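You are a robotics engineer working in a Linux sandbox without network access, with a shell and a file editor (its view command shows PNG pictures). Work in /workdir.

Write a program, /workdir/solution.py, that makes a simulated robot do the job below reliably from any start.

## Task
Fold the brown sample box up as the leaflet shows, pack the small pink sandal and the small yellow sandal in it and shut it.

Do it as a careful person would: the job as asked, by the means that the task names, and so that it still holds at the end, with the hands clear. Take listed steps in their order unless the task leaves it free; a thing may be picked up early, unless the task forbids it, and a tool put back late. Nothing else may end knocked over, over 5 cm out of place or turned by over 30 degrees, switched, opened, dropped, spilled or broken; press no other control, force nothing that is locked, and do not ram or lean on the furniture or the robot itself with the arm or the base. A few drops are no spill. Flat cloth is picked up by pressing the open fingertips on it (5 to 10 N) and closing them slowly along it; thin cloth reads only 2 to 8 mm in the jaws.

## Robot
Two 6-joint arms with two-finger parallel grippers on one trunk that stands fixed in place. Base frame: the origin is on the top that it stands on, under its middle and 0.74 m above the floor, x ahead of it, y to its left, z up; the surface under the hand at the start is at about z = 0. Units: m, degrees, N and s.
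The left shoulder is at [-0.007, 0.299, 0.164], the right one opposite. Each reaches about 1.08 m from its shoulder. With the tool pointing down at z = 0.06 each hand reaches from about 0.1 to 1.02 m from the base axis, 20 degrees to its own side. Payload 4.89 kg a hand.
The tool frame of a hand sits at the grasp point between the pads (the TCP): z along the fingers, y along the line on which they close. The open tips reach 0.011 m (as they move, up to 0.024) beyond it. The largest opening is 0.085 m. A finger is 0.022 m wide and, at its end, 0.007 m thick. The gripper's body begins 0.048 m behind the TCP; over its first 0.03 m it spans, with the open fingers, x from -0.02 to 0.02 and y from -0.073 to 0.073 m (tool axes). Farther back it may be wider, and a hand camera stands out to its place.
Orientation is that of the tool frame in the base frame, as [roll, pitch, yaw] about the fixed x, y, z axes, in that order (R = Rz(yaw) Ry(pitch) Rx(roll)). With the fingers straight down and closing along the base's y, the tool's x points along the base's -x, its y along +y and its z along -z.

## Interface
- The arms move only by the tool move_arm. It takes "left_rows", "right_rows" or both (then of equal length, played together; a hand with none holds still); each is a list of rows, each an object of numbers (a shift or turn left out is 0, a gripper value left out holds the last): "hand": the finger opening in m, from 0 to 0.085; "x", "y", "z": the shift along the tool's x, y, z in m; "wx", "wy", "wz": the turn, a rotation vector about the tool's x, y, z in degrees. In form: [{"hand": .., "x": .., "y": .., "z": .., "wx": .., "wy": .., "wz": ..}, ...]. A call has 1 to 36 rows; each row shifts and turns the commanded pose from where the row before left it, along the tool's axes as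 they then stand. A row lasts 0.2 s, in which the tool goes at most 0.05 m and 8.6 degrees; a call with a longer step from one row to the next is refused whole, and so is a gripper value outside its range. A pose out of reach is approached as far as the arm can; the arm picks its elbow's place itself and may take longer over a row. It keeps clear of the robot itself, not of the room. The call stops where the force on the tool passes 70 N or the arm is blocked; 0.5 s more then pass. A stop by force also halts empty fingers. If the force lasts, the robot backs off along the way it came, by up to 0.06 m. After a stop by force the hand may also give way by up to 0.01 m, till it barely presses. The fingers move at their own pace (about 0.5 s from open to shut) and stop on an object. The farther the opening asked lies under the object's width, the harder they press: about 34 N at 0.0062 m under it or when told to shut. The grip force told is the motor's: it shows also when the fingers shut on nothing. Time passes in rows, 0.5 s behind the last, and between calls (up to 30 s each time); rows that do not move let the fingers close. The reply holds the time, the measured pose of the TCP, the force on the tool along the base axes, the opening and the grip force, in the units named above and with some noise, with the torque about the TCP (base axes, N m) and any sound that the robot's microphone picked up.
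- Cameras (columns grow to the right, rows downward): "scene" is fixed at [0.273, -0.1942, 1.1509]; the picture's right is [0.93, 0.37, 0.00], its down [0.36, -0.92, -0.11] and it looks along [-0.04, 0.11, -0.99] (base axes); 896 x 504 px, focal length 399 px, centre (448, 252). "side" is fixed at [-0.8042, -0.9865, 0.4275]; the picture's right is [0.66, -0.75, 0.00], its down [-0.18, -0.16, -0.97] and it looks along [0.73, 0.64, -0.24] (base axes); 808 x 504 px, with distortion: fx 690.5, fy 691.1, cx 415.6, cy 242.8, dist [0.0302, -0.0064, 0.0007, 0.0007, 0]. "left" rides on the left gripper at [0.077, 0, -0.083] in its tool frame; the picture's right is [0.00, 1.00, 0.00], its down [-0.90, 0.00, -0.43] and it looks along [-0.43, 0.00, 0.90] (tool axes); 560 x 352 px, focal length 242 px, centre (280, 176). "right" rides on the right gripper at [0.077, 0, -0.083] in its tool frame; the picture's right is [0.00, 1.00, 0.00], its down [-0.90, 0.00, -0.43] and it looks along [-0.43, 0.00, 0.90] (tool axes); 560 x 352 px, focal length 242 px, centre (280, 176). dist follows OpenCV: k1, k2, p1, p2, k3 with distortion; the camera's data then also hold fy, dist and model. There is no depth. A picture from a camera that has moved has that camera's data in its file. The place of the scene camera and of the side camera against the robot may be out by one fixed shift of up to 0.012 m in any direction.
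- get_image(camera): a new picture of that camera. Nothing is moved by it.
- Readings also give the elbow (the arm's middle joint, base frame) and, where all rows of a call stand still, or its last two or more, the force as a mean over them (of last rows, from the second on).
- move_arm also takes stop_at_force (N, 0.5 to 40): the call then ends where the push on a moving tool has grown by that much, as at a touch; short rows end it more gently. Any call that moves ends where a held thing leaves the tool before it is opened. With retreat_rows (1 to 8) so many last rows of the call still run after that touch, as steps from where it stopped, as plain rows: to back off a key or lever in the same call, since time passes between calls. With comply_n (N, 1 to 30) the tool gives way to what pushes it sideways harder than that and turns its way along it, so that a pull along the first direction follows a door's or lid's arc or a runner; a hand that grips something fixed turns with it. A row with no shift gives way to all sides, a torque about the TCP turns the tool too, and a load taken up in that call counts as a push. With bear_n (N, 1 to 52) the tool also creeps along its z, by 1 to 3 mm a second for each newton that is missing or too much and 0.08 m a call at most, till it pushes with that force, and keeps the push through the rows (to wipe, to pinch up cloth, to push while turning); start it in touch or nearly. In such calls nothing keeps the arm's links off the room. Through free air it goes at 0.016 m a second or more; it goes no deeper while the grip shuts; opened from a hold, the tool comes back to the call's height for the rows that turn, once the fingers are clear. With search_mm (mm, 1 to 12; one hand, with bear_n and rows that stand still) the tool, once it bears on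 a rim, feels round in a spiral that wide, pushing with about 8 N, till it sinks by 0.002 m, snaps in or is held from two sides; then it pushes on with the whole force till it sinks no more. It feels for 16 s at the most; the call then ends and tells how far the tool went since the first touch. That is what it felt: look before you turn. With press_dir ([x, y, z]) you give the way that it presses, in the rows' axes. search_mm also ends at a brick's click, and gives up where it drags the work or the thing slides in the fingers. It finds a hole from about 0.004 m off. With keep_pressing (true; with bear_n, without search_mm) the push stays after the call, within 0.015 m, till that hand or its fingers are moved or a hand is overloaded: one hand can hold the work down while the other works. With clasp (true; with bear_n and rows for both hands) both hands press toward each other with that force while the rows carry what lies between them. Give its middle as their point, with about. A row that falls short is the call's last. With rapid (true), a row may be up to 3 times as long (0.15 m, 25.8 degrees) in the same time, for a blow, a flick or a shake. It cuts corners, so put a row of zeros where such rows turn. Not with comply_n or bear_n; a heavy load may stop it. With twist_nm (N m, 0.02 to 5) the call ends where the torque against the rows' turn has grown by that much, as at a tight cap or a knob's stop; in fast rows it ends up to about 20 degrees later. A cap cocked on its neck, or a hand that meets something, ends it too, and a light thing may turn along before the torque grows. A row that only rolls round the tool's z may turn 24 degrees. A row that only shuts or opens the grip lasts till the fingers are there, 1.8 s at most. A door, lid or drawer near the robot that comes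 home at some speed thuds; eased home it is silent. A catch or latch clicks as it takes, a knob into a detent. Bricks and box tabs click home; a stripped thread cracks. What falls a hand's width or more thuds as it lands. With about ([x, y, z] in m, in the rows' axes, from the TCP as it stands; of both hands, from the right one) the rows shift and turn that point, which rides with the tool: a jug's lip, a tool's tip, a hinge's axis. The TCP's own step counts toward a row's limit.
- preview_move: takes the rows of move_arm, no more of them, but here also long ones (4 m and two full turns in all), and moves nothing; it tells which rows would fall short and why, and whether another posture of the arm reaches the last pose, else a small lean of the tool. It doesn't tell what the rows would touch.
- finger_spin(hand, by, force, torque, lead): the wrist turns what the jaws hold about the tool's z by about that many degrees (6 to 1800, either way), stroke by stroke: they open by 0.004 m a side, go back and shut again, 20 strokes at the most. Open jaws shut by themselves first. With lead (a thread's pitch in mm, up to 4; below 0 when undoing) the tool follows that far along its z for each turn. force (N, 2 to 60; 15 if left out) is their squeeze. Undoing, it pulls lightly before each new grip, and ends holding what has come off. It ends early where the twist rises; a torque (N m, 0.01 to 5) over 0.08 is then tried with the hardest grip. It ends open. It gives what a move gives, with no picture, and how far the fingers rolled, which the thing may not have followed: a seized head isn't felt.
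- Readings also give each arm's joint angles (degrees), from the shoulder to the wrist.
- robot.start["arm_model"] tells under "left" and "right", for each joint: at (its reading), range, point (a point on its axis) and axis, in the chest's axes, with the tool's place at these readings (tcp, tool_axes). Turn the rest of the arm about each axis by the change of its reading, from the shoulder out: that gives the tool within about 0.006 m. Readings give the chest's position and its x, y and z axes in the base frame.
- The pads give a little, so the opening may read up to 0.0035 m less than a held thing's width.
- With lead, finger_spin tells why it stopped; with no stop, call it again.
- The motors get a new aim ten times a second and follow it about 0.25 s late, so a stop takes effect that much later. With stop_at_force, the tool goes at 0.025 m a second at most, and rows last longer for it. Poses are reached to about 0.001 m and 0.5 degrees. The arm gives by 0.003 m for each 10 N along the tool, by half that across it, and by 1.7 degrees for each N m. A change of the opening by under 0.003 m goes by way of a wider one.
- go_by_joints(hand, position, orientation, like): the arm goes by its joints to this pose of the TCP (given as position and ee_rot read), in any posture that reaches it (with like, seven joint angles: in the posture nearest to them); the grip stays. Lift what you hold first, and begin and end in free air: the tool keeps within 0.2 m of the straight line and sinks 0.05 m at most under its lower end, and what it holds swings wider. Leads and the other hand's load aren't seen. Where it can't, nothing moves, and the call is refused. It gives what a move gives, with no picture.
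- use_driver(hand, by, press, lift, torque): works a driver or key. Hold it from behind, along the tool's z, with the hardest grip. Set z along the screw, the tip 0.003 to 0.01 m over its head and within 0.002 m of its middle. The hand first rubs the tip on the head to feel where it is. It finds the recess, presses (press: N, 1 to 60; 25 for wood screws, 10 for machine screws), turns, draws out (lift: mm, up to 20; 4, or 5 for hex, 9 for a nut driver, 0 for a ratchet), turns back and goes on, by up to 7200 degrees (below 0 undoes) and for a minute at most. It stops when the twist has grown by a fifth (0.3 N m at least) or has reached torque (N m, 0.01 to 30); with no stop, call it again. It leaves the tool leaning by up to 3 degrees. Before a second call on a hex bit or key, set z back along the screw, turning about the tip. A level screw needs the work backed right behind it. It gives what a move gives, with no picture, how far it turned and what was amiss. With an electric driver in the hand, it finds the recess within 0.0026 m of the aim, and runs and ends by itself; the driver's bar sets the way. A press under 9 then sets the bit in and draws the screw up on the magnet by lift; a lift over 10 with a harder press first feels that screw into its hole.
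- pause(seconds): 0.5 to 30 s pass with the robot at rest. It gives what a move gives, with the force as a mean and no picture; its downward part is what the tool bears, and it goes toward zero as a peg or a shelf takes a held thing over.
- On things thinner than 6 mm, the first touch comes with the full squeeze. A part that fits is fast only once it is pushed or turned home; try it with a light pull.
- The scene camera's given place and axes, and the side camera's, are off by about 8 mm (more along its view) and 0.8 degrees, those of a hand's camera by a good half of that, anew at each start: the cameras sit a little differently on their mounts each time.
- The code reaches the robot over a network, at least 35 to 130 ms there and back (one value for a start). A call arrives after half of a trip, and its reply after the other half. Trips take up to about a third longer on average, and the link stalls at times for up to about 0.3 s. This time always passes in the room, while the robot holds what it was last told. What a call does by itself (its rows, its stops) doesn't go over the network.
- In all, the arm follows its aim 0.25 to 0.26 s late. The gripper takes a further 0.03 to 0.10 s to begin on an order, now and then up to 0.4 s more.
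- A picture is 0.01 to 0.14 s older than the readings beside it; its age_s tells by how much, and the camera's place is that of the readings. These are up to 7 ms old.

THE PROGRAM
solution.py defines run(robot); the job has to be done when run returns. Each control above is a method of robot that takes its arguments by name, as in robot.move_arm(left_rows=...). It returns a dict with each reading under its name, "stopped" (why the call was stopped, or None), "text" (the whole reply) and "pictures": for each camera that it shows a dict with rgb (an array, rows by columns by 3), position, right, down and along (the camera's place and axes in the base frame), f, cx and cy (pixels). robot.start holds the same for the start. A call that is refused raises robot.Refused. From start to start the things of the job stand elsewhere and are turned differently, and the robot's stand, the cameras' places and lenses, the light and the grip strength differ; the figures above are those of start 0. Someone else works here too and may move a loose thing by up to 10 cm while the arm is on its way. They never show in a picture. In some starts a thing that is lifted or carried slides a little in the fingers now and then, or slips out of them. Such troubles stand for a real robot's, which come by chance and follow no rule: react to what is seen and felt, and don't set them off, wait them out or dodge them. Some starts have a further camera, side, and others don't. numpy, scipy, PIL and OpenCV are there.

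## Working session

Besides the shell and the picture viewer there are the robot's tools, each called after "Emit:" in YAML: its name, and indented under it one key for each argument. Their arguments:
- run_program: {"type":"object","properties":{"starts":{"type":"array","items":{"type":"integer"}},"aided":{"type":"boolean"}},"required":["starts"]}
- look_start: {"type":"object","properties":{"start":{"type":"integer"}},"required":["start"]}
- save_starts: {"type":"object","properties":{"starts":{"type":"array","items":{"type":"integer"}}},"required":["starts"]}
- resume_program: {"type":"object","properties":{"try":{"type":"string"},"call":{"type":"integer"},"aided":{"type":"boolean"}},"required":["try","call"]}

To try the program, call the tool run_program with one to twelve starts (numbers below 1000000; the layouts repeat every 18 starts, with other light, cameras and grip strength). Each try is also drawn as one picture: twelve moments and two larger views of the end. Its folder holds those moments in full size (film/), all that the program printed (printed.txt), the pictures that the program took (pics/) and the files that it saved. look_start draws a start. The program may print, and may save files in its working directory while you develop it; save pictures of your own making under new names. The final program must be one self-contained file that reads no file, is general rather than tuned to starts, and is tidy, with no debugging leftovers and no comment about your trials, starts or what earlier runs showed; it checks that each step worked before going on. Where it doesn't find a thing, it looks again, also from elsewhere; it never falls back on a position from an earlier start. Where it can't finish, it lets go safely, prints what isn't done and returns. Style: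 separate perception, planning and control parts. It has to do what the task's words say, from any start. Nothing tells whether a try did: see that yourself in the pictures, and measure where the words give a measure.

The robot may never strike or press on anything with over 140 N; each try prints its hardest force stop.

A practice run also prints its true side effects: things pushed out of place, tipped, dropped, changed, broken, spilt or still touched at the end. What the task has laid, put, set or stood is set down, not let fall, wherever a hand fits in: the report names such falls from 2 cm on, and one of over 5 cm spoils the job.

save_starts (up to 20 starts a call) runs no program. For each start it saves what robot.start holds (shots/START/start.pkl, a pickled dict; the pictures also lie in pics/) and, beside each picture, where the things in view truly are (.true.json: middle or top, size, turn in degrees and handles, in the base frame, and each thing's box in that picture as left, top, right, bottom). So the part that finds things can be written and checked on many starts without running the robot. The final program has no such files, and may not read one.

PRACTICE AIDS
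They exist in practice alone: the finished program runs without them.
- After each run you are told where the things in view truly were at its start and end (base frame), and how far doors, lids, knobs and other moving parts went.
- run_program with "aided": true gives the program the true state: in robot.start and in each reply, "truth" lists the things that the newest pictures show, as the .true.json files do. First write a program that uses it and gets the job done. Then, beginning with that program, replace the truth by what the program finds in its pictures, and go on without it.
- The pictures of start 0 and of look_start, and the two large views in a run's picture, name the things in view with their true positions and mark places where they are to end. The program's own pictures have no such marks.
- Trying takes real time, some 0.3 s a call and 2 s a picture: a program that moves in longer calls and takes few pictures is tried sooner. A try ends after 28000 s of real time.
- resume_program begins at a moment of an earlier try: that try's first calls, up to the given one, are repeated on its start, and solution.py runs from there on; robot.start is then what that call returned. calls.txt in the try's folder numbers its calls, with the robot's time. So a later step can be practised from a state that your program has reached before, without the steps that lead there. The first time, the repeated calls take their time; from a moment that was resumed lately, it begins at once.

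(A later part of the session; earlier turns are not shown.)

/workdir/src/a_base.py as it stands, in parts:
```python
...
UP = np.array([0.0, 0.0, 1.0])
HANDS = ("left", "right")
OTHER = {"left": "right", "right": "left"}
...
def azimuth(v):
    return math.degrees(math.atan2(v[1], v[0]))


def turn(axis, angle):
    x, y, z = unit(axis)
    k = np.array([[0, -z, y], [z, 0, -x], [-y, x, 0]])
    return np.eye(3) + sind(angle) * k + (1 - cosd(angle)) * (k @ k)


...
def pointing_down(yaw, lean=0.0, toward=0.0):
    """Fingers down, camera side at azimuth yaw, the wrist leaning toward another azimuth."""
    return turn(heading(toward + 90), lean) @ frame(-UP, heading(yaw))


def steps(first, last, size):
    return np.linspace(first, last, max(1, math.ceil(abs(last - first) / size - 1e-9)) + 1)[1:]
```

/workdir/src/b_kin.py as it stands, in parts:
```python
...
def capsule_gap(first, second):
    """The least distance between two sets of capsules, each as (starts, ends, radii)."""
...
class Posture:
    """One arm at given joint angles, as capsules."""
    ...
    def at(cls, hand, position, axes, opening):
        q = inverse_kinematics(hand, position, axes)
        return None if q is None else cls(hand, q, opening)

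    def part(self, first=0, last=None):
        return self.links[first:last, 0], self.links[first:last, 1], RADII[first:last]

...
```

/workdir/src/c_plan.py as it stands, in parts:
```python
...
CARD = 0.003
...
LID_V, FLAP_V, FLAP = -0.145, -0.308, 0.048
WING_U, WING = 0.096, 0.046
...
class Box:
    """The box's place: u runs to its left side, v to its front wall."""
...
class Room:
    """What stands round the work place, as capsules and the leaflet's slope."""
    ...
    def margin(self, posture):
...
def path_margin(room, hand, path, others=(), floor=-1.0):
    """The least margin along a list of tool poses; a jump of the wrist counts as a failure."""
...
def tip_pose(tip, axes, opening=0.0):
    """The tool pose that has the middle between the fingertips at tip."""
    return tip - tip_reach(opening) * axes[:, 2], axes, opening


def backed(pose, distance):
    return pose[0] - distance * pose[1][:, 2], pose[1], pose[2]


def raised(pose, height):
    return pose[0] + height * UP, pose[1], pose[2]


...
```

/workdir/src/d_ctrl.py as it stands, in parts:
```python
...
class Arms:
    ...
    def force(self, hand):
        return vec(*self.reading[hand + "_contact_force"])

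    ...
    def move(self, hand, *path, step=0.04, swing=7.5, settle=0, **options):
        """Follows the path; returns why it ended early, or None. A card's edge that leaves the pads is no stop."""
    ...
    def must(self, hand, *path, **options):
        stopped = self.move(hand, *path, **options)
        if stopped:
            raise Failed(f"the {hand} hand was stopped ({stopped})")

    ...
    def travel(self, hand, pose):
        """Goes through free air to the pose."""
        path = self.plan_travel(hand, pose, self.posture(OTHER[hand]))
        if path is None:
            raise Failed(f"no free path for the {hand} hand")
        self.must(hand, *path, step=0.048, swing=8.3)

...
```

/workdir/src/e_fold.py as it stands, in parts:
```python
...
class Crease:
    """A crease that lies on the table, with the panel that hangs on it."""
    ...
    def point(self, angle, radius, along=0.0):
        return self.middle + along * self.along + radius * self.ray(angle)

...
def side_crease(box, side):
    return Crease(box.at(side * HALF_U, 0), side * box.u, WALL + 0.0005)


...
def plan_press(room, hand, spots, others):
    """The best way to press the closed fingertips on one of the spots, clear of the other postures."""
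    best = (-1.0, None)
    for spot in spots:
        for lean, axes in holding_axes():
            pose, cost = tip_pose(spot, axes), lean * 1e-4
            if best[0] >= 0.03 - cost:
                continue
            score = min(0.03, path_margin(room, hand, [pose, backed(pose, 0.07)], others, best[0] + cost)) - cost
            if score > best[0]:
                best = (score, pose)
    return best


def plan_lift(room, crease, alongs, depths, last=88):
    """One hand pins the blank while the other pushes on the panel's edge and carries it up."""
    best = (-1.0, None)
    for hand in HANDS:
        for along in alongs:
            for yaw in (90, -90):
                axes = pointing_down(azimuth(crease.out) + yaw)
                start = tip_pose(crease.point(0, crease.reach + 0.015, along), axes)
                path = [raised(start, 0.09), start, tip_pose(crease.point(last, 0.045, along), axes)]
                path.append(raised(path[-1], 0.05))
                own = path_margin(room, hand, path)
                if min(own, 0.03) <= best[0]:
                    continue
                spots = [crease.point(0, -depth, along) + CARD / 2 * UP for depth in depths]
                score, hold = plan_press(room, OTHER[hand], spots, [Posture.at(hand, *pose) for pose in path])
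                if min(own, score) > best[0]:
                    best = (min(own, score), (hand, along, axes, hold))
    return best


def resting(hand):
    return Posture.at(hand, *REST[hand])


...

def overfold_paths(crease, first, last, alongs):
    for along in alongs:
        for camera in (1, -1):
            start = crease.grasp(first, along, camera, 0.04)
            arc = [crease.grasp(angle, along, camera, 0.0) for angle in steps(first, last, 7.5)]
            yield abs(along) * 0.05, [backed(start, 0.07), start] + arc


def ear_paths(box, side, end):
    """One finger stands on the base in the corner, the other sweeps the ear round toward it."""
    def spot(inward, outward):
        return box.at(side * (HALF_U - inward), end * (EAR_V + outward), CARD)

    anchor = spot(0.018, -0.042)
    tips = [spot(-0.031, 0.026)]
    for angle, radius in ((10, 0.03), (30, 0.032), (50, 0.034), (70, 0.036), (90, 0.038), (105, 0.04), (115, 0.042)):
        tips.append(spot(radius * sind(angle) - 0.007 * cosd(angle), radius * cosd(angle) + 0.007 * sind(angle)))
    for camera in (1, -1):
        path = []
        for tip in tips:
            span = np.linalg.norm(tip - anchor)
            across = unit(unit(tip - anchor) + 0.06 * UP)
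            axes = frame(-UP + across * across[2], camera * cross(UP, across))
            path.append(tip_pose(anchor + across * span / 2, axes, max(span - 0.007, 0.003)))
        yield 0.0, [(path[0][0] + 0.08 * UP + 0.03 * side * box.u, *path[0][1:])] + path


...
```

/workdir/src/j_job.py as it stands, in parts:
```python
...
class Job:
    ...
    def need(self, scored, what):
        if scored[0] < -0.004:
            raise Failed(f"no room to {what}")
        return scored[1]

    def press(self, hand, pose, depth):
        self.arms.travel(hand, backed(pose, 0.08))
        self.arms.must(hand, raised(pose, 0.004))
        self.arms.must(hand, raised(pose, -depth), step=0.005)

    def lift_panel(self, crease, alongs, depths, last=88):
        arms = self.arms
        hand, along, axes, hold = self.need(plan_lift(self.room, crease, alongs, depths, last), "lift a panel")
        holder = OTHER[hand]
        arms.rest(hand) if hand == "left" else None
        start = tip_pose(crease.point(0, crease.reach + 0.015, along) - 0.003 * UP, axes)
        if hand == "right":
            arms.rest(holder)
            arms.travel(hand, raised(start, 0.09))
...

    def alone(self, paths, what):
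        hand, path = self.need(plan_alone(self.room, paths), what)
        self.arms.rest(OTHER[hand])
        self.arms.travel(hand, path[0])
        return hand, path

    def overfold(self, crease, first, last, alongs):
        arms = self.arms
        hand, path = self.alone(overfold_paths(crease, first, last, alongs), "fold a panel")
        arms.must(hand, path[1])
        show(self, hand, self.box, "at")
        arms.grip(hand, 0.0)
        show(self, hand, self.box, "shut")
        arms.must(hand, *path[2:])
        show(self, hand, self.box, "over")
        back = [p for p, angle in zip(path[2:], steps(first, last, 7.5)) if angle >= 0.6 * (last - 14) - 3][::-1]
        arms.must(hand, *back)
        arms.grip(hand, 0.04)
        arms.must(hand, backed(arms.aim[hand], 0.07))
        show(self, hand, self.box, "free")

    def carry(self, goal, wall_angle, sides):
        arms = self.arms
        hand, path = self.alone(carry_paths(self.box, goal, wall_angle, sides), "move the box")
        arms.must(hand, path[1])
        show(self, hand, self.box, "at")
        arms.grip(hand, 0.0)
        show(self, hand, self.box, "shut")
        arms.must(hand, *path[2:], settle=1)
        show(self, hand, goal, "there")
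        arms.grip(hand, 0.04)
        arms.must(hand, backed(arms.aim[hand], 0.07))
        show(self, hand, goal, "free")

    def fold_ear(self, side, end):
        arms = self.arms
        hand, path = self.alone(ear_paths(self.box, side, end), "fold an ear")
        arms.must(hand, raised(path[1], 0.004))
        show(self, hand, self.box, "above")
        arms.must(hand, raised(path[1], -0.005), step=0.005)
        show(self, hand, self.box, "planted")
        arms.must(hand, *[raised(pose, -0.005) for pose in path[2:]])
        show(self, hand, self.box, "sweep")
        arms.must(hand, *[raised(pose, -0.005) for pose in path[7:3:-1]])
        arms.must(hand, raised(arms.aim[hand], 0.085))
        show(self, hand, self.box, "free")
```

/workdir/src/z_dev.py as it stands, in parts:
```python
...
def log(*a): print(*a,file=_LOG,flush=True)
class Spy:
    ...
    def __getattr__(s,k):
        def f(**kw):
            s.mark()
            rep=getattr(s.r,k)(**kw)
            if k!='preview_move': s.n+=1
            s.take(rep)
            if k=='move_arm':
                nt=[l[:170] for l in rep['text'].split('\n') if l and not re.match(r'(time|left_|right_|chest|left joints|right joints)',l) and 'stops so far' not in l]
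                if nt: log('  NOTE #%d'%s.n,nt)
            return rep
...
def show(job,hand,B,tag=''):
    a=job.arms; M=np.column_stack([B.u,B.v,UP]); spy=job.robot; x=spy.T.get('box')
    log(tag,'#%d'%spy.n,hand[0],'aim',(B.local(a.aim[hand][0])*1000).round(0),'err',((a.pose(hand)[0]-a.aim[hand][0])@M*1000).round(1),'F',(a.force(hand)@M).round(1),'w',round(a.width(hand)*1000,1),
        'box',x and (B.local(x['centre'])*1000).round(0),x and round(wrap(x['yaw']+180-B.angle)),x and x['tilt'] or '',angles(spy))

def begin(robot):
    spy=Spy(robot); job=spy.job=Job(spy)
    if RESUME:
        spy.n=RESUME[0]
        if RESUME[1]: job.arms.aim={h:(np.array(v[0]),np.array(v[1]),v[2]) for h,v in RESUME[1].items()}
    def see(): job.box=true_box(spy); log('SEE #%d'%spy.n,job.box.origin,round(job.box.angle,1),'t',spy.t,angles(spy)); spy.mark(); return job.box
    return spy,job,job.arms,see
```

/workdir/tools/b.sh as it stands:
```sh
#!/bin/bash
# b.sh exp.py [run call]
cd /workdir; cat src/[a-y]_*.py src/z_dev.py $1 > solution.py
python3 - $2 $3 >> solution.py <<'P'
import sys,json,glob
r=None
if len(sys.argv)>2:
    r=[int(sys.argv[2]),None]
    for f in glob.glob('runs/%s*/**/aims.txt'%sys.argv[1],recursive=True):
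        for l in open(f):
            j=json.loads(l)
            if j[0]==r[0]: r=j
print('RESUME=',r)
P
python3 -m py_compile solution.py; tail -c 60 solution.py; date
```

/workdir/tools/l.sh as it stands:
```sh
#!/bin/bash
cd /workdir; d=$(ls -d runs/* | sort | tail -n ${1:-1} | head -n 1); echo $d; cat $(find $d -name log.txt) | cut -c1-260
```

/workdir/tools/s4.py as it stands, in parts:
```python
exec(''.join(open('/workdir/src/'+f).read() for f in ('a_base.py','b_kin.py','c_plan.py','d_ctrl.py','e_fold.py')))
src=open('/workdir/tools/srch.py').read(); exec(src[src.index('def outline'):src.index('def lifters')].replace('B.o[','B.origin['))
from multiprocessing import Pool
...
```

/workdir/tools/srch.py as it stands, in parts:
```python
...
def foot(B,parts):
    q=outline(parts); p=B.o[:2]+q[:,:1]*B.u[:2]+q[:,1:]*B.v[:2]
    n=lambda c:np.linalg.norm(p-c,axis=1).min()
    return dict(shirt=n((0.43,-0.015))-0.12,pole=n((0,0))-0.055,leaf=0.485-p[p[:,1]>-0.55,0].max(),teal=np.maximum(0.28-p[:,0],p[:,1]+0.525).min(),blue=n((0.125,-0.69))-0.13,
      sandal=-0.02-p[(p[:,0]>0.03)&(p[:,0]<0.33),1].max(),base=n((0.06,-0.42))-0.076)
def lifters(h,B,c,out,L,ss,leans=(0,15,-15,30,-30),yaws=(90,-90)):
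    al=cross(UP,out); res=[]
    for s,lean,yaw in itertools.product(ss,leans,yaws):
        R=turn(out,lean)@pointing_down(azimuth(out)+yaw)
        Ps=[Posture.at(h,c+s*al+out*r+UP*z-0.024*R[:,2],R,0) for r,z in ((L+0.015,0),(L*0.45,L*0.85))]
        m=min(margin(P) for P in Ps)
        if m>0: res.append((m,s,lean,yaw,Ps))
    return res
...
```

```bash
cd /workdir; python3 - <<'P'
s=open('src/e_fold.py').read()
a=s.index('def plan_lift'); b=s.index('def resting')
new='''def stroke_pose(crease, angle, along, yaw, lean):
    """Closed fingertips on a panel: pushing on its edge while it rises, then on its back."""
    axes = turn(crease.along, lean * np.interp(angle, (70, 130), (0, 1))) @ pointing_down(azimuth(crease.out) + yaw)
    radius = crease.reach - np.interp(angle, (55, 70, 95, 120), (0.0085, 0.006, 0.006, 0.011))
    aside = np.interp(angle, (60, 100, 180), (0.005, 0.0075, 0.006))
    height = np.interp(angle, (0, 60, 100, 180), (-0.003, -0.0015, 0.0, 0.001))
    return tip_pose(crease.point(angle, radius, along) + aside * crease.out + height * UP, axes)


def stroke_start(crease, along, yaw):
    return tip_pose(crease.point(0, crease.reach + 0.015, along) - 0.003 * UP, pointing_down(azimuth(crease.out) + yaw))


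def plan_stroke(room, crease, alongs, depths, last):
    """One hand pins the blank while the other pushes on the panel's edge and carries it up and over."""
    best = (-1.0, None)
    for lean in (0, 25) if last > 100 else (0,):
        for hand in HANDS:
            for along in alongs:
                for yaw in (90, -90):
                    start = stroke_start(crease, along, yaw)
                    path = [raised(start, 0.09), start] + [stroke_pose(crease, angle, along, yaw, lean)
                                                           for angle in steps(45, last, 45)]
                    own = min(0.03, path_margin(room, hand, path)) - lean * 2e-4
                    if own <= max(best[0], -0.01):
                        continue
                    spots = [crease.point(0, -depth, along) + CARD / 2 * UP for depth in depths]
                    score, hold = plan_press(room, OTHER[hand], spots, [Posture.at(hand, *pose) for pose in path])
                    if min(own, score) > best[0]:
                        best = (min(own, score), (hand, along, yaw, lean, hold))
    return best


'''
s=s[:a]+new+s[b:]
open('src/e_fold.py','w').write(s)
P
cat > tools/s5.py <<'P'
exec(''.join(open('/workdir/src/'+f).read() for f in ('a_base.py','b_kin.py','c_plan.py','d_ctrl.py','e_fold.py')))
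import json,glob,time
room=Room(); f=lambda b:'%s%3d a%3d l%2d'%(b[1][0][0],b[0]*1000,b[1][1]*1000,b[1][3]) if b[0]>-0.01 else '      -      '
def start(s):
    for fn in glob.glob(f'/workdir/shots/{s}/pics/*.true.json'):
        for o in json.load(open(fn))['things']:
            if o['name']=='brown sample box': return Box(*o['centre'][:2],o['yaw']+180)
def job(s):
    B=start(s); t=time.time()
    return s,B.origin[:2],B.angle,[f(plan_stroke(room,side_crease(B,sd),(-.07,0,.07),(.13,.18,.24),last)) for sd in (1,-1) for last in (88,178)],round(time.time()-t)
if __name__=='__main__':
  from multiprocessing import Pool
  with Pool(2) as p:
    for r in p.map(job,range(18),1): print(*r)
P
time python3 tools/s5.py; sed -n 12,22p tools/srch.py
```

```text
0 [ 0.153 -0.208] 2.0 ['l 26 a  0 l 0', 'l 24 a  0 l25', 'r 20 a-70 l 0', 'r 18 a-70 l 0'] 6
1 [ 0.108 -0.205] -7.0 ['l 30 a 70 l 0', 'l 28 a 70 l 0', 'r 30 a-70 l 0', 'r 24 a-70 l25'] 6
2 [ 0.231 -0.219] 38.0 ['r 11 a-70 l 0', 'r  6 a-70 l25', '      -      ', '      -      '] 9
3 [ 0.137 -0.218] -21.0 ['l 30 a 70 l 0', 'l 25 a 70 l 0', 'r 19 a-70 l 0', 'r 19 a-70 l 0'] 6
4 [ 0.184 -0.26 ] -7.0 ['l 28 a 70 l 0', 'l 28 a 70 l 0', 'r -2 a-70 l 0', 'l -1 a-70 l25'] 10
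5 [ 0.233 -0.234] -13.0 ['r 30 a 70 l 0', 'l 28 a 70 l 0', 'r 22 a-70 l 0', 'r 22 a-70 l 0'] 9
6 [ 0.142 -0.188] 88.0 ['l 26 a-70 l 0', 'l 26 a-70 l 0', '      -      ', '      -      '] 11
7 [ 0.176 -0.203] 10.0 ['l 26 a  0 l 0', 'l 26 a  0 l 0', 'r  5 a-70 l 0', 'r  5 a-70 l 0'] 6
8 [ 0.115 -0.206] 2.0 ['l 28 a 70 l 0', 'l 28 a 70 l 0', 'r 26 a-70 l 0', 'r 19 a-70 l 0'] 7
9 [ 0.098 -0.214] 33.0 ['l 28 a 70 l 0', 'l 24 a  0 l25', '      -      ', '      -      '] 10
10 [ 0.09  -0.188] 1.0 ['l 30 a 70 l 0', 'l 28 a 70 l 0', 'r 30 a-70 l 0', 'r 27 a-70 l 0'] 5
11 [ 0.179 -0.223] 14.0 ['l 22 a  0 l 0', 'l 24 a  0 l25', '      -      ', '      -      '] 6
12 [ 0.148 -0.155] 4.0 ['l 26 a-70 l 0', 'l 24 a-70 l25', 'r 27 a-70 l 0', 'r 27 a-70 l 0'] 4
13 [ 0.231 -0.195] 1.0 ['l 28 a  0 l 0', 'l 28 a  0 l 0', 'r 21 a-70 l 0', 'r 21 a-70 l 0'] 7
14 [ 0.117 -0.242] 18.0 ['l 28 a 70 l 0', 'l 24 a  0 l25', '      -      ', '      -      '] 9
15 [ 0.144 -0.241] 2.0 ['l 28 a 70 l 0', 'l 24 a  0 l25', 'r  2 a-70 l 0', 'r -4 a-70 l 0'] 6
16 [ 0.077 -0.189] -11.0 ['l 28 a  0 l 0', 'l 25 a 70 l 0', 'r 22 a  0 l 0', 'r 20 a  0 l25'] 9
17 [ 0.21 -0.27] -2.0 ['l 28 a 70 l 0', 'l 28 a 70 l 0', '      -      ', '      -      '] 11
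def outline(parts):
    pts=[]
    def rect(u0,u1,v0,v1):
        for t in np.linspace(0,1,7): pts.extend([(u0+(u1-u0)*t,v0),(u0+(u1-u0)*t,v1),(u0,v0+(v1-v0)*t),(u1,v0+(v1-v0)*t)])
    rect(-.1,.1,-.087,.087)
    if 'L' in parts: rect(.1,.16,-.135,.135)
    if 'R' in parts: rect(-.16,-.1,-.135,.135)
    if 'F' in parts: rect(-.1,.1,.087,.207)
    if 'B' in parts: rect(-.096,.096,-.356,-.087); rect(-.142,.142,-.3,-.18)
    return np.array(pts)
def foot(B,parts):
real	1m12.324s
user	2m18.455s
sys	0m0.224s
```

```bash
cd /workdir; cat > tools/s6.py <<'P'
exec(''.join(open('/workdir/src/'+f).read() for f in ('a_base.py','b_kin.py','c_plan.py','d_ctrl.py','e_fold.py')))
src=open('/workdir/tools/srch.py').read(); exec(src[src.index('def outline'):src.index('def lifters')].replace('B.o[','B.origin['))
room=Room(); f=lambda b:'%s%3d a%3d l%2d'%(b[1][0][0],b[0]*1000,b[1][1]*1000,b[1][3]) if b[0]>-0.005 else '      -      '
def job(a):
    B=Box(*a); ft=foot(B,'B'); ft['base']-=0.02; bad={k:round(float(v),3) for k,v in ft.items() if v<0}
    if any(v<-0.005 for k,v in bad.items() if k not in('sandal',)): return
    if min(B.at(u,v)[0] for u in (-.1,.1) for v in (-.087,.087))<-0.08: return
    o=[f(plan_stroke(room,Crease(B.at(s*WING_U,-0.25),s*B.u,WING),(-.035,.035),(.13,.17),178)) for s in (1,-1)]
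    o+=[f(plan_stroke(room,Crease(B.at(0,FLAP_V),-B.v,FLAP),(-.06,0,.06),(.14,.2,.3),178))]
    return ' '.join(map(str,[a,*o,bad]))
if __name__=='__main__':
  from multiprocessing import Pool
  with Pool(2) as p:
    for r in p.map(job,[(x,y,az) for az in range(-180,180,15) for x in np.arange(0.03,0.4,0.04).round(2).tolist() for y in np.arange(-0.42,0.06,0.04).round(2).tolist()],1):
        if r: print(r)
P
time python3 tools/s6.py
```

```text
(0.03, -0.02, -180) l 17 a 35 l25 r 22 a-35 l25       -       {'sandal': -0.356}
(0.03, 0.02, -180) l  0 a 35 l25 r 23 a-35 l25       -       {'sandal': -0.396}
(0.15, -0.1, -180) l 27 a 35 l 0 l 24 a 35 l25       -       {'pole': -0.003, 'sandal': -0.276}
(0.15, -0.06, -180) l  9 a 35 l 0 r 24 a-35 l25       -       {'pole': -0.005, 'sandal': -0.316}
(0.15, -0.02, -180)       -       r 24 a-35 l25       -       {'pole': -0.004, 'sandal': -0.356}
(0.15, 0.02, -180)       -       r 24 a-35 l25       -       {'pole': -0.004, 'sandal': -0.396}
(0.19, -0.1, -180) l 27 a 35 l 0 l 26 a 35 l 0       -       {'sandal': -0.276}
(0.19, -0.06, -180) l  7 a 35 l 0 l 24 a 35 l25       -       {'sandal': -0.316}
(0.19, -0.02, -180)       -       l 24 a-35 l25       -       {'sandal': -0.356}
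(0.19, 0.02, -180)       -       r 18 a-35 l 0       -       {'sandal': -0.396}
(0.07, -0.22, -165)       -       r 10 a 35 l25 l -3 a-60 l 0 {'pole': -0.003, 'sandal': -0.169}
(0.11, -0.22, -165)       -             -       l  7 a-60 l 0 {'pole': -0.004, 'sandal': -0.169, 'base': -0.003}
(0.15, 0.02, -165)       -       r 20 a-35 l25       -       {'pole': -0.004, 'sandal': -0.409}
(0.19, -0.06, -165) l 23 a 35 l25 l 24 a-35 l25       -       {'sandal': -0.329}
(0.19, -0.02, -165) l 13 a 35 l25 r 24 a-35 l25       -       {'sandal': -0.369}
(0.19, 0.02, -165)       -       r 15 a 35 l25       -       {'sandal': -0.409}
(0.23, -0.1, -165) l 16 a-35 l25 l 24 a 35 l25       -       {'shirt': -0.005, 'sandal': -0.289}
(0.27, -0.42, -165)       -       r 24 a-35 l25 l 28 a-60 l 0 {}
(0.15, -0.18, -150)       -       r  1 a 35 l25 l -4 a-60 l 0 {'pole': -0.004, 'sandal': -0.196}
(0.27, -0.38, -150)       -       l 18 a 35 l 0 l 28 a-60 l 0 {}
(0.27, -0.34, -150) r  0 a-35 l 0 l 18 a 35 l 0 l 28 a-60 l 0 {'sandal': -0.036}
(0.31, -0.42, -150)       -       r 10 a-35 l25 l 28 a-60 l 0 {'teal': -0.004, 'base': -0.003}
(0.31, -0.38, -150)       -             -       l 29 a-60 l 0 {}
(0.31, -0.34, -150) l -4 a-35 l 0       -       l 30 a-60 l 0 {'sandal': -0.036}
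(0.15, -0.18, -135)       -             -             -       {'sandal': -0.153}
(0.19, -0.14, -135)       -             -       l 10 a-60 l 0 {'pole': -0.0, 'sandal': -0.193}
(0.19, 0.02, -135) l  5 a-35 l 0 r  3 a-35 l25       -       {'shirt': -0.004, 'pole': -0.001, 'sandal': -0.353}
(0.27, -0.34, -135)       -       l 24 a-35 l25 r 24 a 60 l25 {}
(0.31, -0.34, -135)       -       l 24 a 35 l25 r 22 a 60 l25 {}
(0.31, -0.3, -135)       -       l 24 a 35 l25 r -2 a 60 l 0 {'sandal': -0.04}
(0.35, -0.38, -135)       -       l 23 a 35 l25 r 28 a-60 l 0 {'base': -0.005}
(0.35, -0.34, -135)       -       l 23 a 35 l25 r 20 a 60 l25 {}
(0.35, -0.3, -135)       -       l 24 a 35 l25 l 29 a-60 l 0 {'sandal': -0.04}
(0.19, -0.14, -120) r  0 a-35 l25       -             -       {'sandal': -0.133}
(0.35, -0.3, -120)       -       l 20 a 35 l25 r 23 a  0 l25 {}
(0.35, -0.26, -120)       -       l 24 a-35 l25 r 20 a 60 l25 {'sandal': -0.033}
(0.35, -0.22, -120)       -       l 24 a-35 l25 r 14 a 60 l 0 {'shirt': -0.002, 'sandal': -0.073}
(0.03, -0.18, -105) r 26 a-35 l 0 l 13 a 35 l25 r 28 a  0 l 0 {}
(0.03, -0.02, -105) r 24 a-35 l25 l 28 a 35 l 0 l 21 a-60 l25 {'pole': -0.001, 'sandal': -0.097}
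(0.03, 0.02, -105) r 24 a 35 l25 l 28 a 35 l 0 l 26 a-60 l 0 {'sandal': -0.137}
(0.07, -0.22, -105) r 22 a-35 l25       -       r 28 a-60 l 0 {}
(0.07, -0.18, -105) r 23 a-35 l25 l  0 a 35 l25 r 28 a  0 l 0 {}
(0.03, -0.22, -90) r 23 a-35 l 0       -       r 28 a-60 l 0 {}
(0.03, -0.18, -90) r 28 a-35 l 0       -       r 28 a-60 l 0 {}
(0.03, -0.02, -90) r 28 a-35 l 0 l 28 a-35 l 0 r 24 a 60 l25 {'sandal': -0.1}
(0.03, 0.02, -90) r 28 a 35 l 0 l 28 a-35 l 0 l 24 a-60 l25 {'sandal': -0.14}
(0.07, -0.22, -90) r 16 a-35 l 0       -       r 28 a-60 l 0 {}
(0.07, -0.18, -90) r 19 a-35 l 0       -       r 28 a-60 l 0 {}
(0.11, -0.22, -90)       -             -       r 28 a-60 l 0 {}
(0.11, -0.18, -90)       -             -       r 28 a-60 l 0 {}
(0.15, -0.22, -90)       -             -       r 28 a-60 l 0 {}
(0.03, -0.22, -75)       -             -       r 28 a-60 l 0 {}
(0.03, -0.18, -75) r  6 a-35 l 0       -       r 28 a-60 l 0 {}
(0.03, -0.02, -75) r 28 a-35 l 0 l 24 a-35 l25 r 26 a 60 l 0 {'sandal': -0.119}
(0.03, 0.02, -75) r 28 a-35 l 0 l 24 a-35 l25 r 21 a 60 l25 {'pole': -0.001, 'sandal': -0.159}
(0.07, -0.22, -75)       -             -       r 28 a-60 l 0 {'base': -0.005}
(0.07, -0.18, -75)       -             -       r 28 a-60 l 0 {}
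(0.07, -0.14, -75)       -             -       r 28 a-60 l 0 {'pole': -0.002}
(0.11, -0.18, -75)       -             -       r 28 a-60 l 0 {}
(0.11, -0.14, -75)       -             -       r 30 a-60 l 0 {}
(0.15, -0.14, -75)       -             -       r 30 a-60 l 0 {}
(0.19, -0.14, -75)       -             -       r 29 a-60 l 0 {'pole': -0.001, 'base': -0.001}
(0.07, -0.14, -60)       -             -       r 28 a-60 l 0 {'sandal': -0.01}
(0.19, 0.02, -30) l 19 a 35 l25 r 24 a 35 l25       -       {'sandal': -0.165, 'base': -0.005}
(0.19, 0.02, -15) l 24 a-35 l25 r 13 a-35 l25       -       {'sandal': -0.15}
(0.19, 0.02, 0) l 24 a 35 l25       -             -       {'sandal': -0.127, 'base': -0.005}
(0.15, 0.02, 15) l 24 a-35 l25       -       l  9 a 60 l 0 {'pole': -0.004, 'sandal': -0.15}
(0.19, -0.02, 15) r 24 a 35 l25       -       r 20 a 60 l 0 {'sandal': -0.11}
(0.19, 0.02, 15) l 24 a-35 l25       -       r 25 a 60 l 0 {'shirt': -0.003, 'sandal': -0.15}
(0.23, -0.14, 15) l 14 a-35 l25       -       r 18 a 60 l 0 {'base': -0.001}
(0.23, -0.1, 15) r 24 a 35 l25       -       r 29 a 60 l 0 {'shirt': -0.005, 'sandal': -0.03}
(0.15, -0.1, 30) l 19 a-35 l25       -       r 26 a 60 l 0 {'sandal': -0.045}
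(0.19, -0.18, 30) l 24 a 35 l25       -       r 30 a 60 l 0 {'teal': -0.005}
(0.19, -0.14, 30) l 24 a 35 l25       -       r 30 a 60 l 0 {'sandal': -0.005}
(0.19, -0.1, 30) l 12 a 35 l25       -       r 30 a 60 l 0 {'sandal': -0.045}
(0.19, -0.06, 30) r 12 a 35 l 0       -       r 30 a 60 l 0 {'sandal': -0.085}
(0.11, -0.14, 45) l 26 a-35 l 0       -       r 30 a 60 l 0 {'sandal': -0.012, 'base': -0.003}
(0.11, -0.1, 45) l 21 a-35 l 0       -       r 30 a 60 l 0 {'sandal': -0.052}
(0.15, -0.18, 45) l 24 a 35 l25       -       r 24 a  0 l25 {}
(0.15, -0.14, 45) l 18 a 35 l 0       -       r 25 a  0 l 0 {'sandal': -0.012}
(0.15, -0.1, 45) l 11 a-35 l 0       -       r 30 a  0 l 0 {'sandal': -0.052}
(0.07, -0.18, 60) l 18 a-35 l 0       -       l 28 a 60 l 0 {}
(0.11, -0.22, 60) l 28 a-35 l 0       -       r 24 a  0 l25 {}
(0.11, -0.18, 60) l 21 a-35 l 0       -       r 26 a  0 l 0 {}
(0.11, -0.14, 60)       -             -       l 28 a  0 l 0 {'sandal': -0.01}
(0.03, -0.18, 75) l 24 a 35 l25       -       l 28 a 60 l 0 {}
(0.07, -0.22, 75) l  9 a 35 l 0       -       l 28 a 60 l 0 {}
(0.11, -0.22, 75)       -       r 19 a 35 l 0 r 20 a-60 l 0 {}
(0.03, -0.22, 90) l 26 a 35 l 0 r  0 a 35 l 0 l 26 a  0 l 0 {'shirt': -0.002}
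(0.19, 0.02, 150)       -       l 24 a 35 l25 l 30 a-60 l 0 {'sandal': -0.396}
(0.15, -0.06, 165)       -       r 18 a 35 l 0 l 16 a-60 l 0 {'sandal': -0.329}
(0.15, -0.02, 165)       -       r 24 a 35 l25 r  9 a-60 l 0 {'pole': -0.004, 'sandal': -0.369}
(0.19, -0.02, 165)       -       l 24 a 35 l25 l 25 a-60 l 0 {'sandal': -0.369}
(0.19, 0.02, 165)       -       l 23 a-35 l25 l 20 a-60 l 0 {'sandal': -0.409}
real	3m31.973s
user	6m56.286s
sys	0m0.234s
```

```bash
cd /workdir; python3 - <<'P'
s=open('src/e_fold.py').read()
s=s.replace("""            pose, cost = tip_pose(spot, axes), lean * 1e-4
""","""            pose, cost = tip_pose(spot + (0.011 * abs(axes[2, 0]) + 0.007 * abs(axes[2, 1])) * UP, axes), lean * 1e-4
""")
a=s.index('def overfold_paths'); b=s.index('def ear_paths')
s=s[:a]+s[b:]
open('src/e_fold.py','w').write(s)
s=open('src/j_job.py').read()
a=s.index('    def lift_panel'); b=s.index('    def alone')
s=s[:a]+'''    def stroke(self, crease, alongs, depths, last):
        arms = self.arms
        hand, along, yaw, lean, hold = self.need(plan_stroke(self.room, crease, alongs, depths, last), "fold a panel")
        holder, start = OTHER[hand], stroke_start(crease, along, yaw)
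        if hand == "right":
            arms.rest(holder)
            arms.travel(hand, raised(start, 0.09))
            self.press(holder, hold, 0.010)
        else:
            arms.rest(hand)
            self.press(holder, hold, 0.010)
            arms.travel(hand, raised(start, 0.09))
        show(self, holder, self.box, "hold")
        arms.must(hand, raised(start, 0.005))
        arms.must(hand, start, step=0.005)
        show(self, hand, self.box, "down")

        def arc(first, end, size):
            return [stroke_pose(crease, angle, along, yaw, lean) for angle in steps(first, end, size)]

        arms.must(hand, stroke_pose(crease, 0, along, yaw, lean), step=0.005)
        show(self, hand, self.box, "push")
        marks = [m for m in (0, 40, 70, 100, 140) if m < last] + [last]
        for first, end in zip(marks, marks[1:]):
            arms.must(hand, *arc(first, end, 5 if first < 70 else 8))
            show(self, hand, self.box, end)
        rest = 0.57 * last - 8
        arms.must(hand, *arc(last, max(rest, 75), 12))
        position, axes, opening = arms.aim[hand]
        clear = tip_pose(crease.point(rest, crease.reach + 0.01, along) + 0.02 * crease.out, axes)
        arms.must(hand, clear, raised(clear, 0.05))
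        arms.must(holder, backed(hold, 0.08))
        show(self, hand, self.box, "free")

'''+s[b:]
a=s.index('    def overfold'); b=s.index('    def carry')
s=s[:a]+s[b:]
s=s.replace("raised(pose, -0.005)","raised(pose, -0.008)").replace("raised(path[1], -0.005)","raised(path[1], -0.008)")
open('src/j_job.py','w').write(s)
P
cat > exp/x3.py <<'P'
def run(robot):
    spy,job,a,see=begin(robot); box=see()
    job.stroke(side_crease(box,1),(-.07,0,.07),(.13,.18,.24),178); box=see()
    job.carry(Box(0.225,-0.135,12),90,(1,)); box=see()
    job.stroke(side_crease(box,-1),(-.07,0,.07),(.13,.175),178); box=see()
    for s,e in ((-1,-1),(1,-1),(-1,1)): job.fold_ear(s,e); box=see()
    job.carry(Box(0.18,-0.19,-5),90,(1,-1)); box=see()
    job.fold_ear(1,1); box=see()
P
tools/b.sh exp/x3.py
```

```text
)); box=see()
    job.fold_ear(1,1); box=see()
RESUME= None
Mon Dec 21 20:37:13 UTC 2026
```

Emit:
run_program:
  starts: [4]
  aided: true

```text
start 4: the program crashed; ended at 79 s after 32 calls; force stops 1, the hardest at 70 N; side effects: sample box is still touched; picture: runs/021_start4/film.png
truly, at the start (base frame, m): brown sample box middle [0.184, -0.26, 0.002], turned 173.0 degrees; small pink sandal middle [0.038, 0.195, 0.015], turned 5.0 degrees; brown sample box inside top [0.184, -0.262, 0.003], turned 173.0 degrees; small yellow sandal middle [0.106, 0.099, 0.015], turned -174.0 degrees; grey t-shirt middle [0.43, -0.019, 0.047]; folded teal t-shirt middle [0.467, -0.724, 0.029], turned -89.0 degrees; folded teal t-shirt middle [0.484, -0.719, 0.009], turned -91.0 degrees; brown sample box left front ear middle [0.327, -0.165, 0.002], turned to -0.0 degrees (shut 90.0, open 0.0); box leaflet middle [0.626, -0.286, 0.133], turned -88.0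 degrees; jewel stud middle [0.438, 0.234, 0.022], turned 0.0 degrees; brown sample box left lid wing middle [0.274, -0.503, 0.002], turned to 0.0 degrees (shut 90.0, open 0.0); brown sample box inner wall middle [0.206, -0.082, 0.002], turned to -0.0 degrees (shut 90.0, open 0.0); brown sample box wall top middle [0.202, -0.113, 0.002], turned to -0.0 degrees (shut 90.0, open 0.0); brown sample box left side middle [0.314, -0.276, 0.002], turned to 0.0 degrees (shut 90.0, open 0.0); bent shank middle [0.257, 0.212, 0.035], turned 0.0 degrees; brown sample box left back ear middle [0.3, -0.388, 0.002], turned to 0.0 degrees (shut 90.0, open 0.0)
truly, at the end (base frame, m): brown sample box middle [0.226, -0.135, 0.002], turned -168.0 degrees; small pink sandal middle [0.038, 0.195, 0.015], turned 5.0 degrees; brown sample box inside top [0.226, -0.137, 0.003], turned -168.0 degrees; small yellow sandal middle [0.106, 0.099, 0.015], turned -174.0 degrees; brown sample box left front ear middle [0.312, -0.002, 0.029], turned to -6.3 degrees (shut 90.0, open 0.0); brown sample box right front ear middle [0.075, -0.052, 0.002], turned to 0.8 degrees (shut 90.0, open 0.0); brown sample box front wall middle [0.202, -0.022, 0.002], turned to 0.1 degrees (shut 90.0, open 0.0); brown sample box right side middle [0.098, -0.162, 0.002], turned to -0.0 degrees (shut 90.0, open 0.0); brown sample box left side middle [0.332, -0.113, 0.03], turned to 77.2 degrees (shut 90.0, open 0.0); brown sample box wall top middle [0.196, 0.01, 0.002], turned to 0.0 degrees (shut 90.0, open 0.0); brown sample box inner wall middle [0.189, 0.041, 0.002], turned to 0.0 degrees (shut 90.0, open 0.0); grey t-shirt middle [0.43, -0.019, 0.047]; brown sample box right back ear middle [0.122, -0.272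, 0.002], turned to 0.2 degrees (shut 90.0, open 0.0); brown sample box left back ear middle [0.358, -0.222, 0.029], turned to -6.2 degrees (shut 90.0, open 0.0); brown sample box back wall middle [0.25, -0.249, 0.002], turned to -0.0 degrees (shut 90.0, open 0.0); bent shank middle [0.257, 0.212, 0.035], turned 0.0 degrees
truly, parts that move: brown sample box left front ear turns from 90 (shut) to 0 (open) degrees: -0 at the start, -15.9 to 0.1 on the way, -6.3 at the end; brown sample box left lid wing turns from 90 (shut) to 0 (open) degrees: 0 at the start, 0 to 0 on the way, 0 at the end; brown sample box inner wall turns from 90 (shut) to 0 (open) degrees: -0 at the start, -0 to -0 on the way, 0 at the end; brown sample box wall top turns from 90 (shut) to 0 (open) degrees: -0 at the start, -0 to -0 on the way, 0 at the end; brown sample box left side turns from 90 (shut) to 0 (open) degrees: 0 at the start, 0 to 146.7 on the way, 77.2 at the end; brown sample box left back ear turns from 90 (shut) to 0 (open) degrees: 0 at the start, -15.9 to 0 on the way, -6.2 at the end; brown sample box right front ear turns from 90 (shut) to 0 (open) degrees: -0 at the start, -0 to 1 on the way, 0.8 at the end; brown sample box right side turns from 90 (shut) to 0 (open) degrees: 0 at the start, -0.2 to 0.2 on the way, -0 at the end
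Traceback (most recent call last):
  File "solution.py", line 717, in run
    job.stroke(side_crease(box,-1),(-.07,0,.07),(.13,.175),178); box=see()
    ~~~~~~~~~~^^^^^^^^^^^^^^^^^^^^^^^^^^^^^^^^^^^^^^^^^^^^^^^^^
  File "solution.py", line 615, in stroke
    arms.must(hand, stroke_pose(crease, 0, along, yaw, lean), step=0.005)
    ~~~~~~~~~^^^^^^^^^^^^^^^^^^^^^^^^^^^^^^^^^^^^^^^^^^^^^^^^^^^^^^^^^^^^
  File "solution.py", line 409, in must
    raise Failed(f"the {hand} hand was stopped ({stopped})")
<run_path>.Failed: the right hand was stopped (stopped in row 4 (right hand): the force on the tool passed its limit at 70 N (the readings are from after the stop); the commanded pose is now the measured one)
```

```bash
cd /workdir; tools/l.sh | cut -c1-220
```

```text
runs/021_start4
SEE #0 [ 0.184 -0.26   0.   ] -6.8 t 0 
hold #5 r aim [-144.   74.   20.] err [-0.1  0.4  7.5] F [ 1.2 -6.8 27.6] w 0.0 box [0. 0. 2.] 0  rfe=1
down #7 l aim [175.  70.  23.] err [-0.1 -0.9  1. ] F [-1.  1.  4.] w 0.0 box [0. 0. 2.] 0  rfe=1
push #8 l aim [156.  70.  23.] err [5.5 0.3 1.4] F [14.3 -0.4  0.5] w 0.0 box [-2.  1.  2.] 0  rfe=1
40 #9 l aim [145.  70.  56.] err [ 5.  -0.6  2.4] F [12.8  2.6  5.5] w 0.0 box [-3.  1.  2.] 0  ls=37 rfe=1
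70 #10 l aim [125.  70.  74.] err [ 2.2 -0.4  3.1] F [6.4 1.  4.9] w 0.0 box [-3.  1.  2.] 0  ls=66 rfe=1
100 #11 l aim [100.  70.  76.] err [ 1.  -1.1  1.3] F [2.8 0.2 3. ] w 0.0 box [-3.  1.  2.] 0  ls=96 rfe=1
140 #12 l aim [72. 70. 57.] err [ 0.6 -0.6  1.9] F [1.8 0.2 4.4] w 0.0 box [-3.  1.  2.] 0  ls=135 rfe=1
178 #13 l aim [60. 70. 28.] err [ 5.4 -0.8 21.5] F [ 6.7 10.  47.6] w 0.0 box [-3.  1.  2.] 0  lbe=-15 lfe=-15 ls=147 rfe=1
free #16 l aim [117.  70. 144.] err [-0.2 -0.9 -0.1] F [ 0.5 -0.2  0.2] w 0.0 box [-3.  1.  2.] 0  lbe=-6 lfe=-6 ls=77 rfe=1
SEE #16 [ 0.181 -0.259  0.   ] -7.2 t 32.1 lbe=-6 lfe=-6 ls=77 rfe=1
at #20 l aim [102. -40.  52.] err [ 0.5 -0.7  0.2] F [0.9 0.2 0.7] w 40.0 box [0. 0. 2.] 0  lbe=-6 lfe=-6 ls=77 rfe=1
shut #21 l aim [102. -40.  52.] err [ 0.3 -0.8  0.5] F [-0.2 -0.4  0.3] w 2.7 box [0. 0. 2.] 0  lbe=-6 lfe=-6 ls=90 rfe=1
there #22 l aim [102. -40.  52.] err [ 0.1 -0.8  0.4] F [-0.4  0.6  2.2] w 2.7 box [0. 0. 2.] 0  lbe=-6 lfe=-6 ls=90
free #24 l aim [102. -40. 122.] err [-0.3 -0.2  0.6] F [-1.   0.2 -0.9] w 40.1 box [0. 0. 2.] 0  lbe=-6 lfe=-6 ls=77
SEE #24 [ 0.225 -0.135  0.   ] 11.9 t 57.4 lbe=-6 lfe=-6 ls=77
hold #29 l aim [66. 81. 20.] err [ 0.4 -1.1  7.1] F [-1.1  2.3 16.5] w 0.2 box [0. 0. 2.] 0  lbe=-6 lfe=-6 ls=77 rfe=1
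down #31 r aim [-175.   70.   23.] err [ 1.2 -0.3  1.2] F [0.1 0.9 5.7] w 0.0 box [0. 0. 2.] 0  lbe=-6 lfe=-6 ls=77 rfe=1
  NOTE #32 ['stopped in row 4 (right hand): the force on the tool passed its limit at 70 N (the readings are from after the stop); the commanded pose is now the measured one']
```

View /workdir/runs/021_start4/film.png

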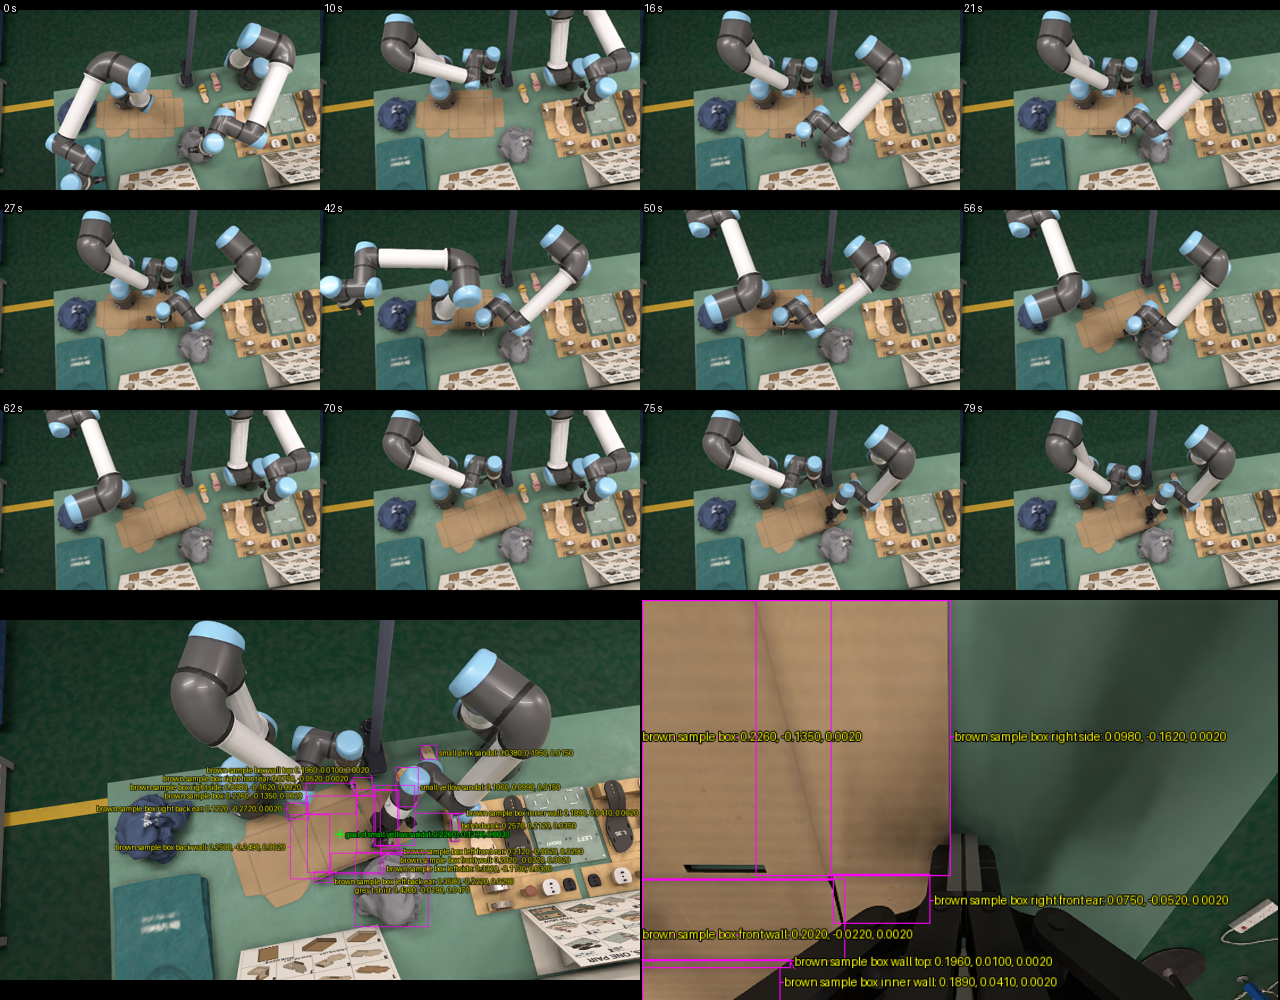

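```bash
cd /workdir; ls runs/021_start4/film; cat > /tmp/t.py <<'P'
exec(''.join(open('/workdir/src/'+f).read() for f in ('a_base.py','b_kin.py','c_plan.py','d_ctrl.py','e_fold.py')))
import json
np.set_printoptions(precision=3,suppress=True)
L=[json.loads(l) for l in open('/workdir/runs/021_start4/aims.txt')]
j=L[-1]; P={h:Posture.at(h,np.array(v[0]),np.array(v[1]),v[2]) for h,v in j[1].items()}
for h in P: print(j[0],h,P[h].q,P[h].position,P[h].axes[:,0],P[h].axes[:,2],Room().margin(P[h]))
a,b=P['left'],P['right']
g=sorted((capsule_gap(a.part(i,i+1),b.part(k,k+1)),i,k) for i in range(20) for k in range(20)); print(g[:4])
P
python3 /tmp/t.py
```

```text
00_0s.png
01_10s.png
02_16s.png
03_21s.png
04_27s.png
05_42s.png
06_50s.png
07_56s.png
08_62s.png
09_70s.png
10_75s.png
11_79s.png
31 left [ 51.844  25.894 140.598 200.302  93.821 -39.317] [ 0.273 -0.042  0.02 ] [ 0.085  0.915 -0.395] [ 0.395 -0.395 -0.829] 0.026011366079935615
31 right [ 68.809  -4.559 150.028 145.469  90.    -33.107] [ 0.039 -0.103  0.023] [ 0.206 -0.978  0.   ] [-0. -0. -1.] 0.032749938830794134
[(0.11307010501549117, 18, 18), (0.11641752715233998, 8, 18), (0.12174998926530356, 6, 6), (0.12195805913206367, 7, 6)]
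```

```bash
cd /workdir; python3 - <<'P'
s=open('src/z_dev.py').read()
s=s.replace("""if nt: log('  NOTE #%d'%s.n,nt)""","""if nt: log('  NOTE #%d'%s.n,nt,[(rep[h+'_position'],rep[h+'_contact_force'],rep[h+'_moment']) for h in HANDS if h+'_rows' in kw])""")
open('src/z_dev.py','w').write(s)
P
cat > exp/x4.py <<'P'
def run(robot):
    spy,job,a,see=begin(robot); box=see()
    c=side_crease(box,-1); h='right'
    p=a.aim[h]
    for i in range(1,11):
        r=a.move(h,(p[0]+0.002*i*box.u,*p[1:])); show(job,h,box,'push'); log(a.reading['right_moment'],a.force('left'))
        if r or np.linalg.norm(a.force(h))>40: break
    for cam in ('right','left'):
        cv2.imwrite(cam+'.png',spy.get_image(camera=cam)['pictures'][cam]['rgb'][...,::-1])
P
tools/b.sh exp/x4.py 021 31
```

```text
e-33, -6.821540506021745e-33, -0.9999999999999999]], 0.0]}]
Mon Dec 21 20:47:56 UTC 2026
```

Emit:
resume_program:
  try: "021_start4"
  call: 31
  aided: true

```text
start 4: the program ran to its end; ended at 78 s after 4 calls; force stops 1, the hardest at 70 N; side effects: sample box is still touched; picture: runs/022_start4/film.png
truly, at the start (base frame, m): brown sample box middle [0.184, -0.26, 0.002], turned 173.0 degrees; small pink sandal middle [0.038, 0.195, 0.015], turned 5.0 degrees; brown sample box inside top [0.184, -0.262, 0.003], turned 173.0 degrees; small yellow sandal middle [0.106, 0.099, 0.015], turned -174.0 degrees; grey t-shirt middle [0.43, -0.019, 0.047]; folded teal t-shirt middle [0.467, -0.724, 0.029], turned -89.0 degrees; folded teal t-shirt middle [0.484, -0.719, 0.009], turned -91.0 degrees; brown sample box left front ear middle [0.327, -0.165, 0.002], turned to -0.0 degrees (shut 90.0, open 0.0); box leaflet middle [0.626, -0.286, 0.133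], turned -88.0 degrees; jewel stud middle [0.438, 0.234, 0.022], turned 0.0 degrees; brown sample box left lid wing middle [0.274, -0.503, 0.002], turned to 0.0 degrees (shut 90.0, open 0.0); brown sample box inner wall middle [0.206, -0.082, 0.002], turned to -0.0 degrees (shut 90.0, open 0.0); brown sample box wall top middle [0.202, -0.113, 0.002], turned to -0.0 degrees (shut 90.0, open 0.0); brown sample box left side middle [0.314, -0.276, 0.002], turned to 0.0 degrees (shut 90.0, open 0.0); bent shank middle [0.257, 0.212, 0.035], turned 0.0 degrees; brown sample box left back ear middle [0.3, -0.388, 0.002], turned to 0.0 degrees (shut 90.0, open 0.0)
truly, at the end (base frame, m): brown sample box middle [0.225, -0.135, 0.002], turned -168.0 degrees; small pink sandal middle [0.038, 0.195, 0.015], turned 5.0 degrees; brown sample box inside top [0.226, -0.137, 0.003], turned -168.0 degrees; small yellow sandal middle [0.106, 0.099, 0.015], turned -174.0 degrees; brown sample box left front ear middle [0.31, -0.002, 0.029], turned to -5.8 degrees (shut 90.0, open 0.0); brown sample box right front ear middle [0.074, -0.052, 0.002], turned to 0.8 degrees (shut 90.0, open 0.0); brown sample box front wall middle [0.201, -0.022, 0.002], turned to 0.0 degrees (shut 90.0, open 0.0); brown sample box right side middle [0.097, -0.163, 0.002], turned to 0.1 degrees (shut 90.0, open 0.0); brown sample box left side middle [0.331, -0.113, 0.03], turned to 77.0 degrees (shut 90.0, open 0.0); brown sample box wall top middle [0.194, 0.009, 0.002], turned to -0.0 degrees (shut 90.0, open 0.0); brown sample box inner wall middle [0.188, 0.041, 0.002], turned to -0.0 degrees (shut 90.0, open 0.0); grey t-shirt middle [0.43, -0.019, 0.047]; brown sample box right back ear middle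 [0.121, -0.273, 0.002], turned to 0.1 degrees (shut 90.0, open 0.0); brown sample box left back ear middle [0.357, -0.222, 0.029], turned to -5.9 degrees (shut 90.0, open 0.0); brown sample box back wall middle [0.249, -0.249, 0.002], turned to -0.0 degrees (shut 90.0, open 0.0); bent shank middle [0.257, 0.212, 0.035], turned 0.0 degrees
truly, parts that move: brown sample box left front ear turns from 90 (shut) to 0 (open) degrees: -0 at the start, -15 to 0.1 on the way, -5.8 at the end; brown sample box left lid wing turns from 90 (shut) to 0 (open) degrees: 0 at the start, 0 to 0 on the way, 0 at the end; brown sample box inner wall turns from 90 (shut) to 0 (open) degrees: -0 at the start, -0 to -0 on the way, -0 at the end; brown sample box wall top turns from 90 (shut) to 0 (open) degrees: -0 at the start, -0 to -0 on the way, -0 at the end; brown sample box left side turns from 90 (shut) to 0 (open) degrees: 0 at the start, 0 to 146.5 on the way, 77 at the end; brown sample box left back ear turns from 90 (shut) to 0 (open) degrees: 0 at the start, -15 to 0 on the way, -5.9 at the end; brown sample box right front ear turns from 90 (shut) to 0 (open) degrees: -0 at the start, -0 to 1 on the way, 0.8 at the end; brown sample box right side turns from 90 (shut) to 0 (open) degrees: 0 at the start, -0.2 to 0.1 on the way, 0.1 at the end
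```

```bash
cd /workdir; tools/l.sh | cut -c1-220
```

```text
runs/022_start4
SEE #31 [ 0.225 -0.135  0.   ] 11.8 t 0 lbe=-6 lfe=-6 ls=77 rfe=1
push #32 r aim [-173.   70.   23.] err [ 0.3 -0.6  1.2] F [-4.1 -1.   6.6] w 0.0 box [0. 0. 2.] 0  lbe=-6 lfe=-6 ls=77 rfe=1
[-0.02, 0.08, 0.0] [-1.4  1.1 17.5]
  NOTE #33 ['stopped in row 1 (right hand): the force on the tool passed its limit at 70 N (the readings are from after the stop); the commanded pose is now the measured one'] [([0.0441, -0.102, 0.0239], [-0.1, -1.5, 3.3
push #33 r aim [-170.   69.   24.] err [0. 0. 0.] F [-0.4 -1.4  3.3] w 0.0 box [0. 0. 2.] 0  lbe=-6 lfe=-6 ls=77 rfe=1
[-0.02, 0.05, -0.02] [-0.4  0.5  2.8]
```

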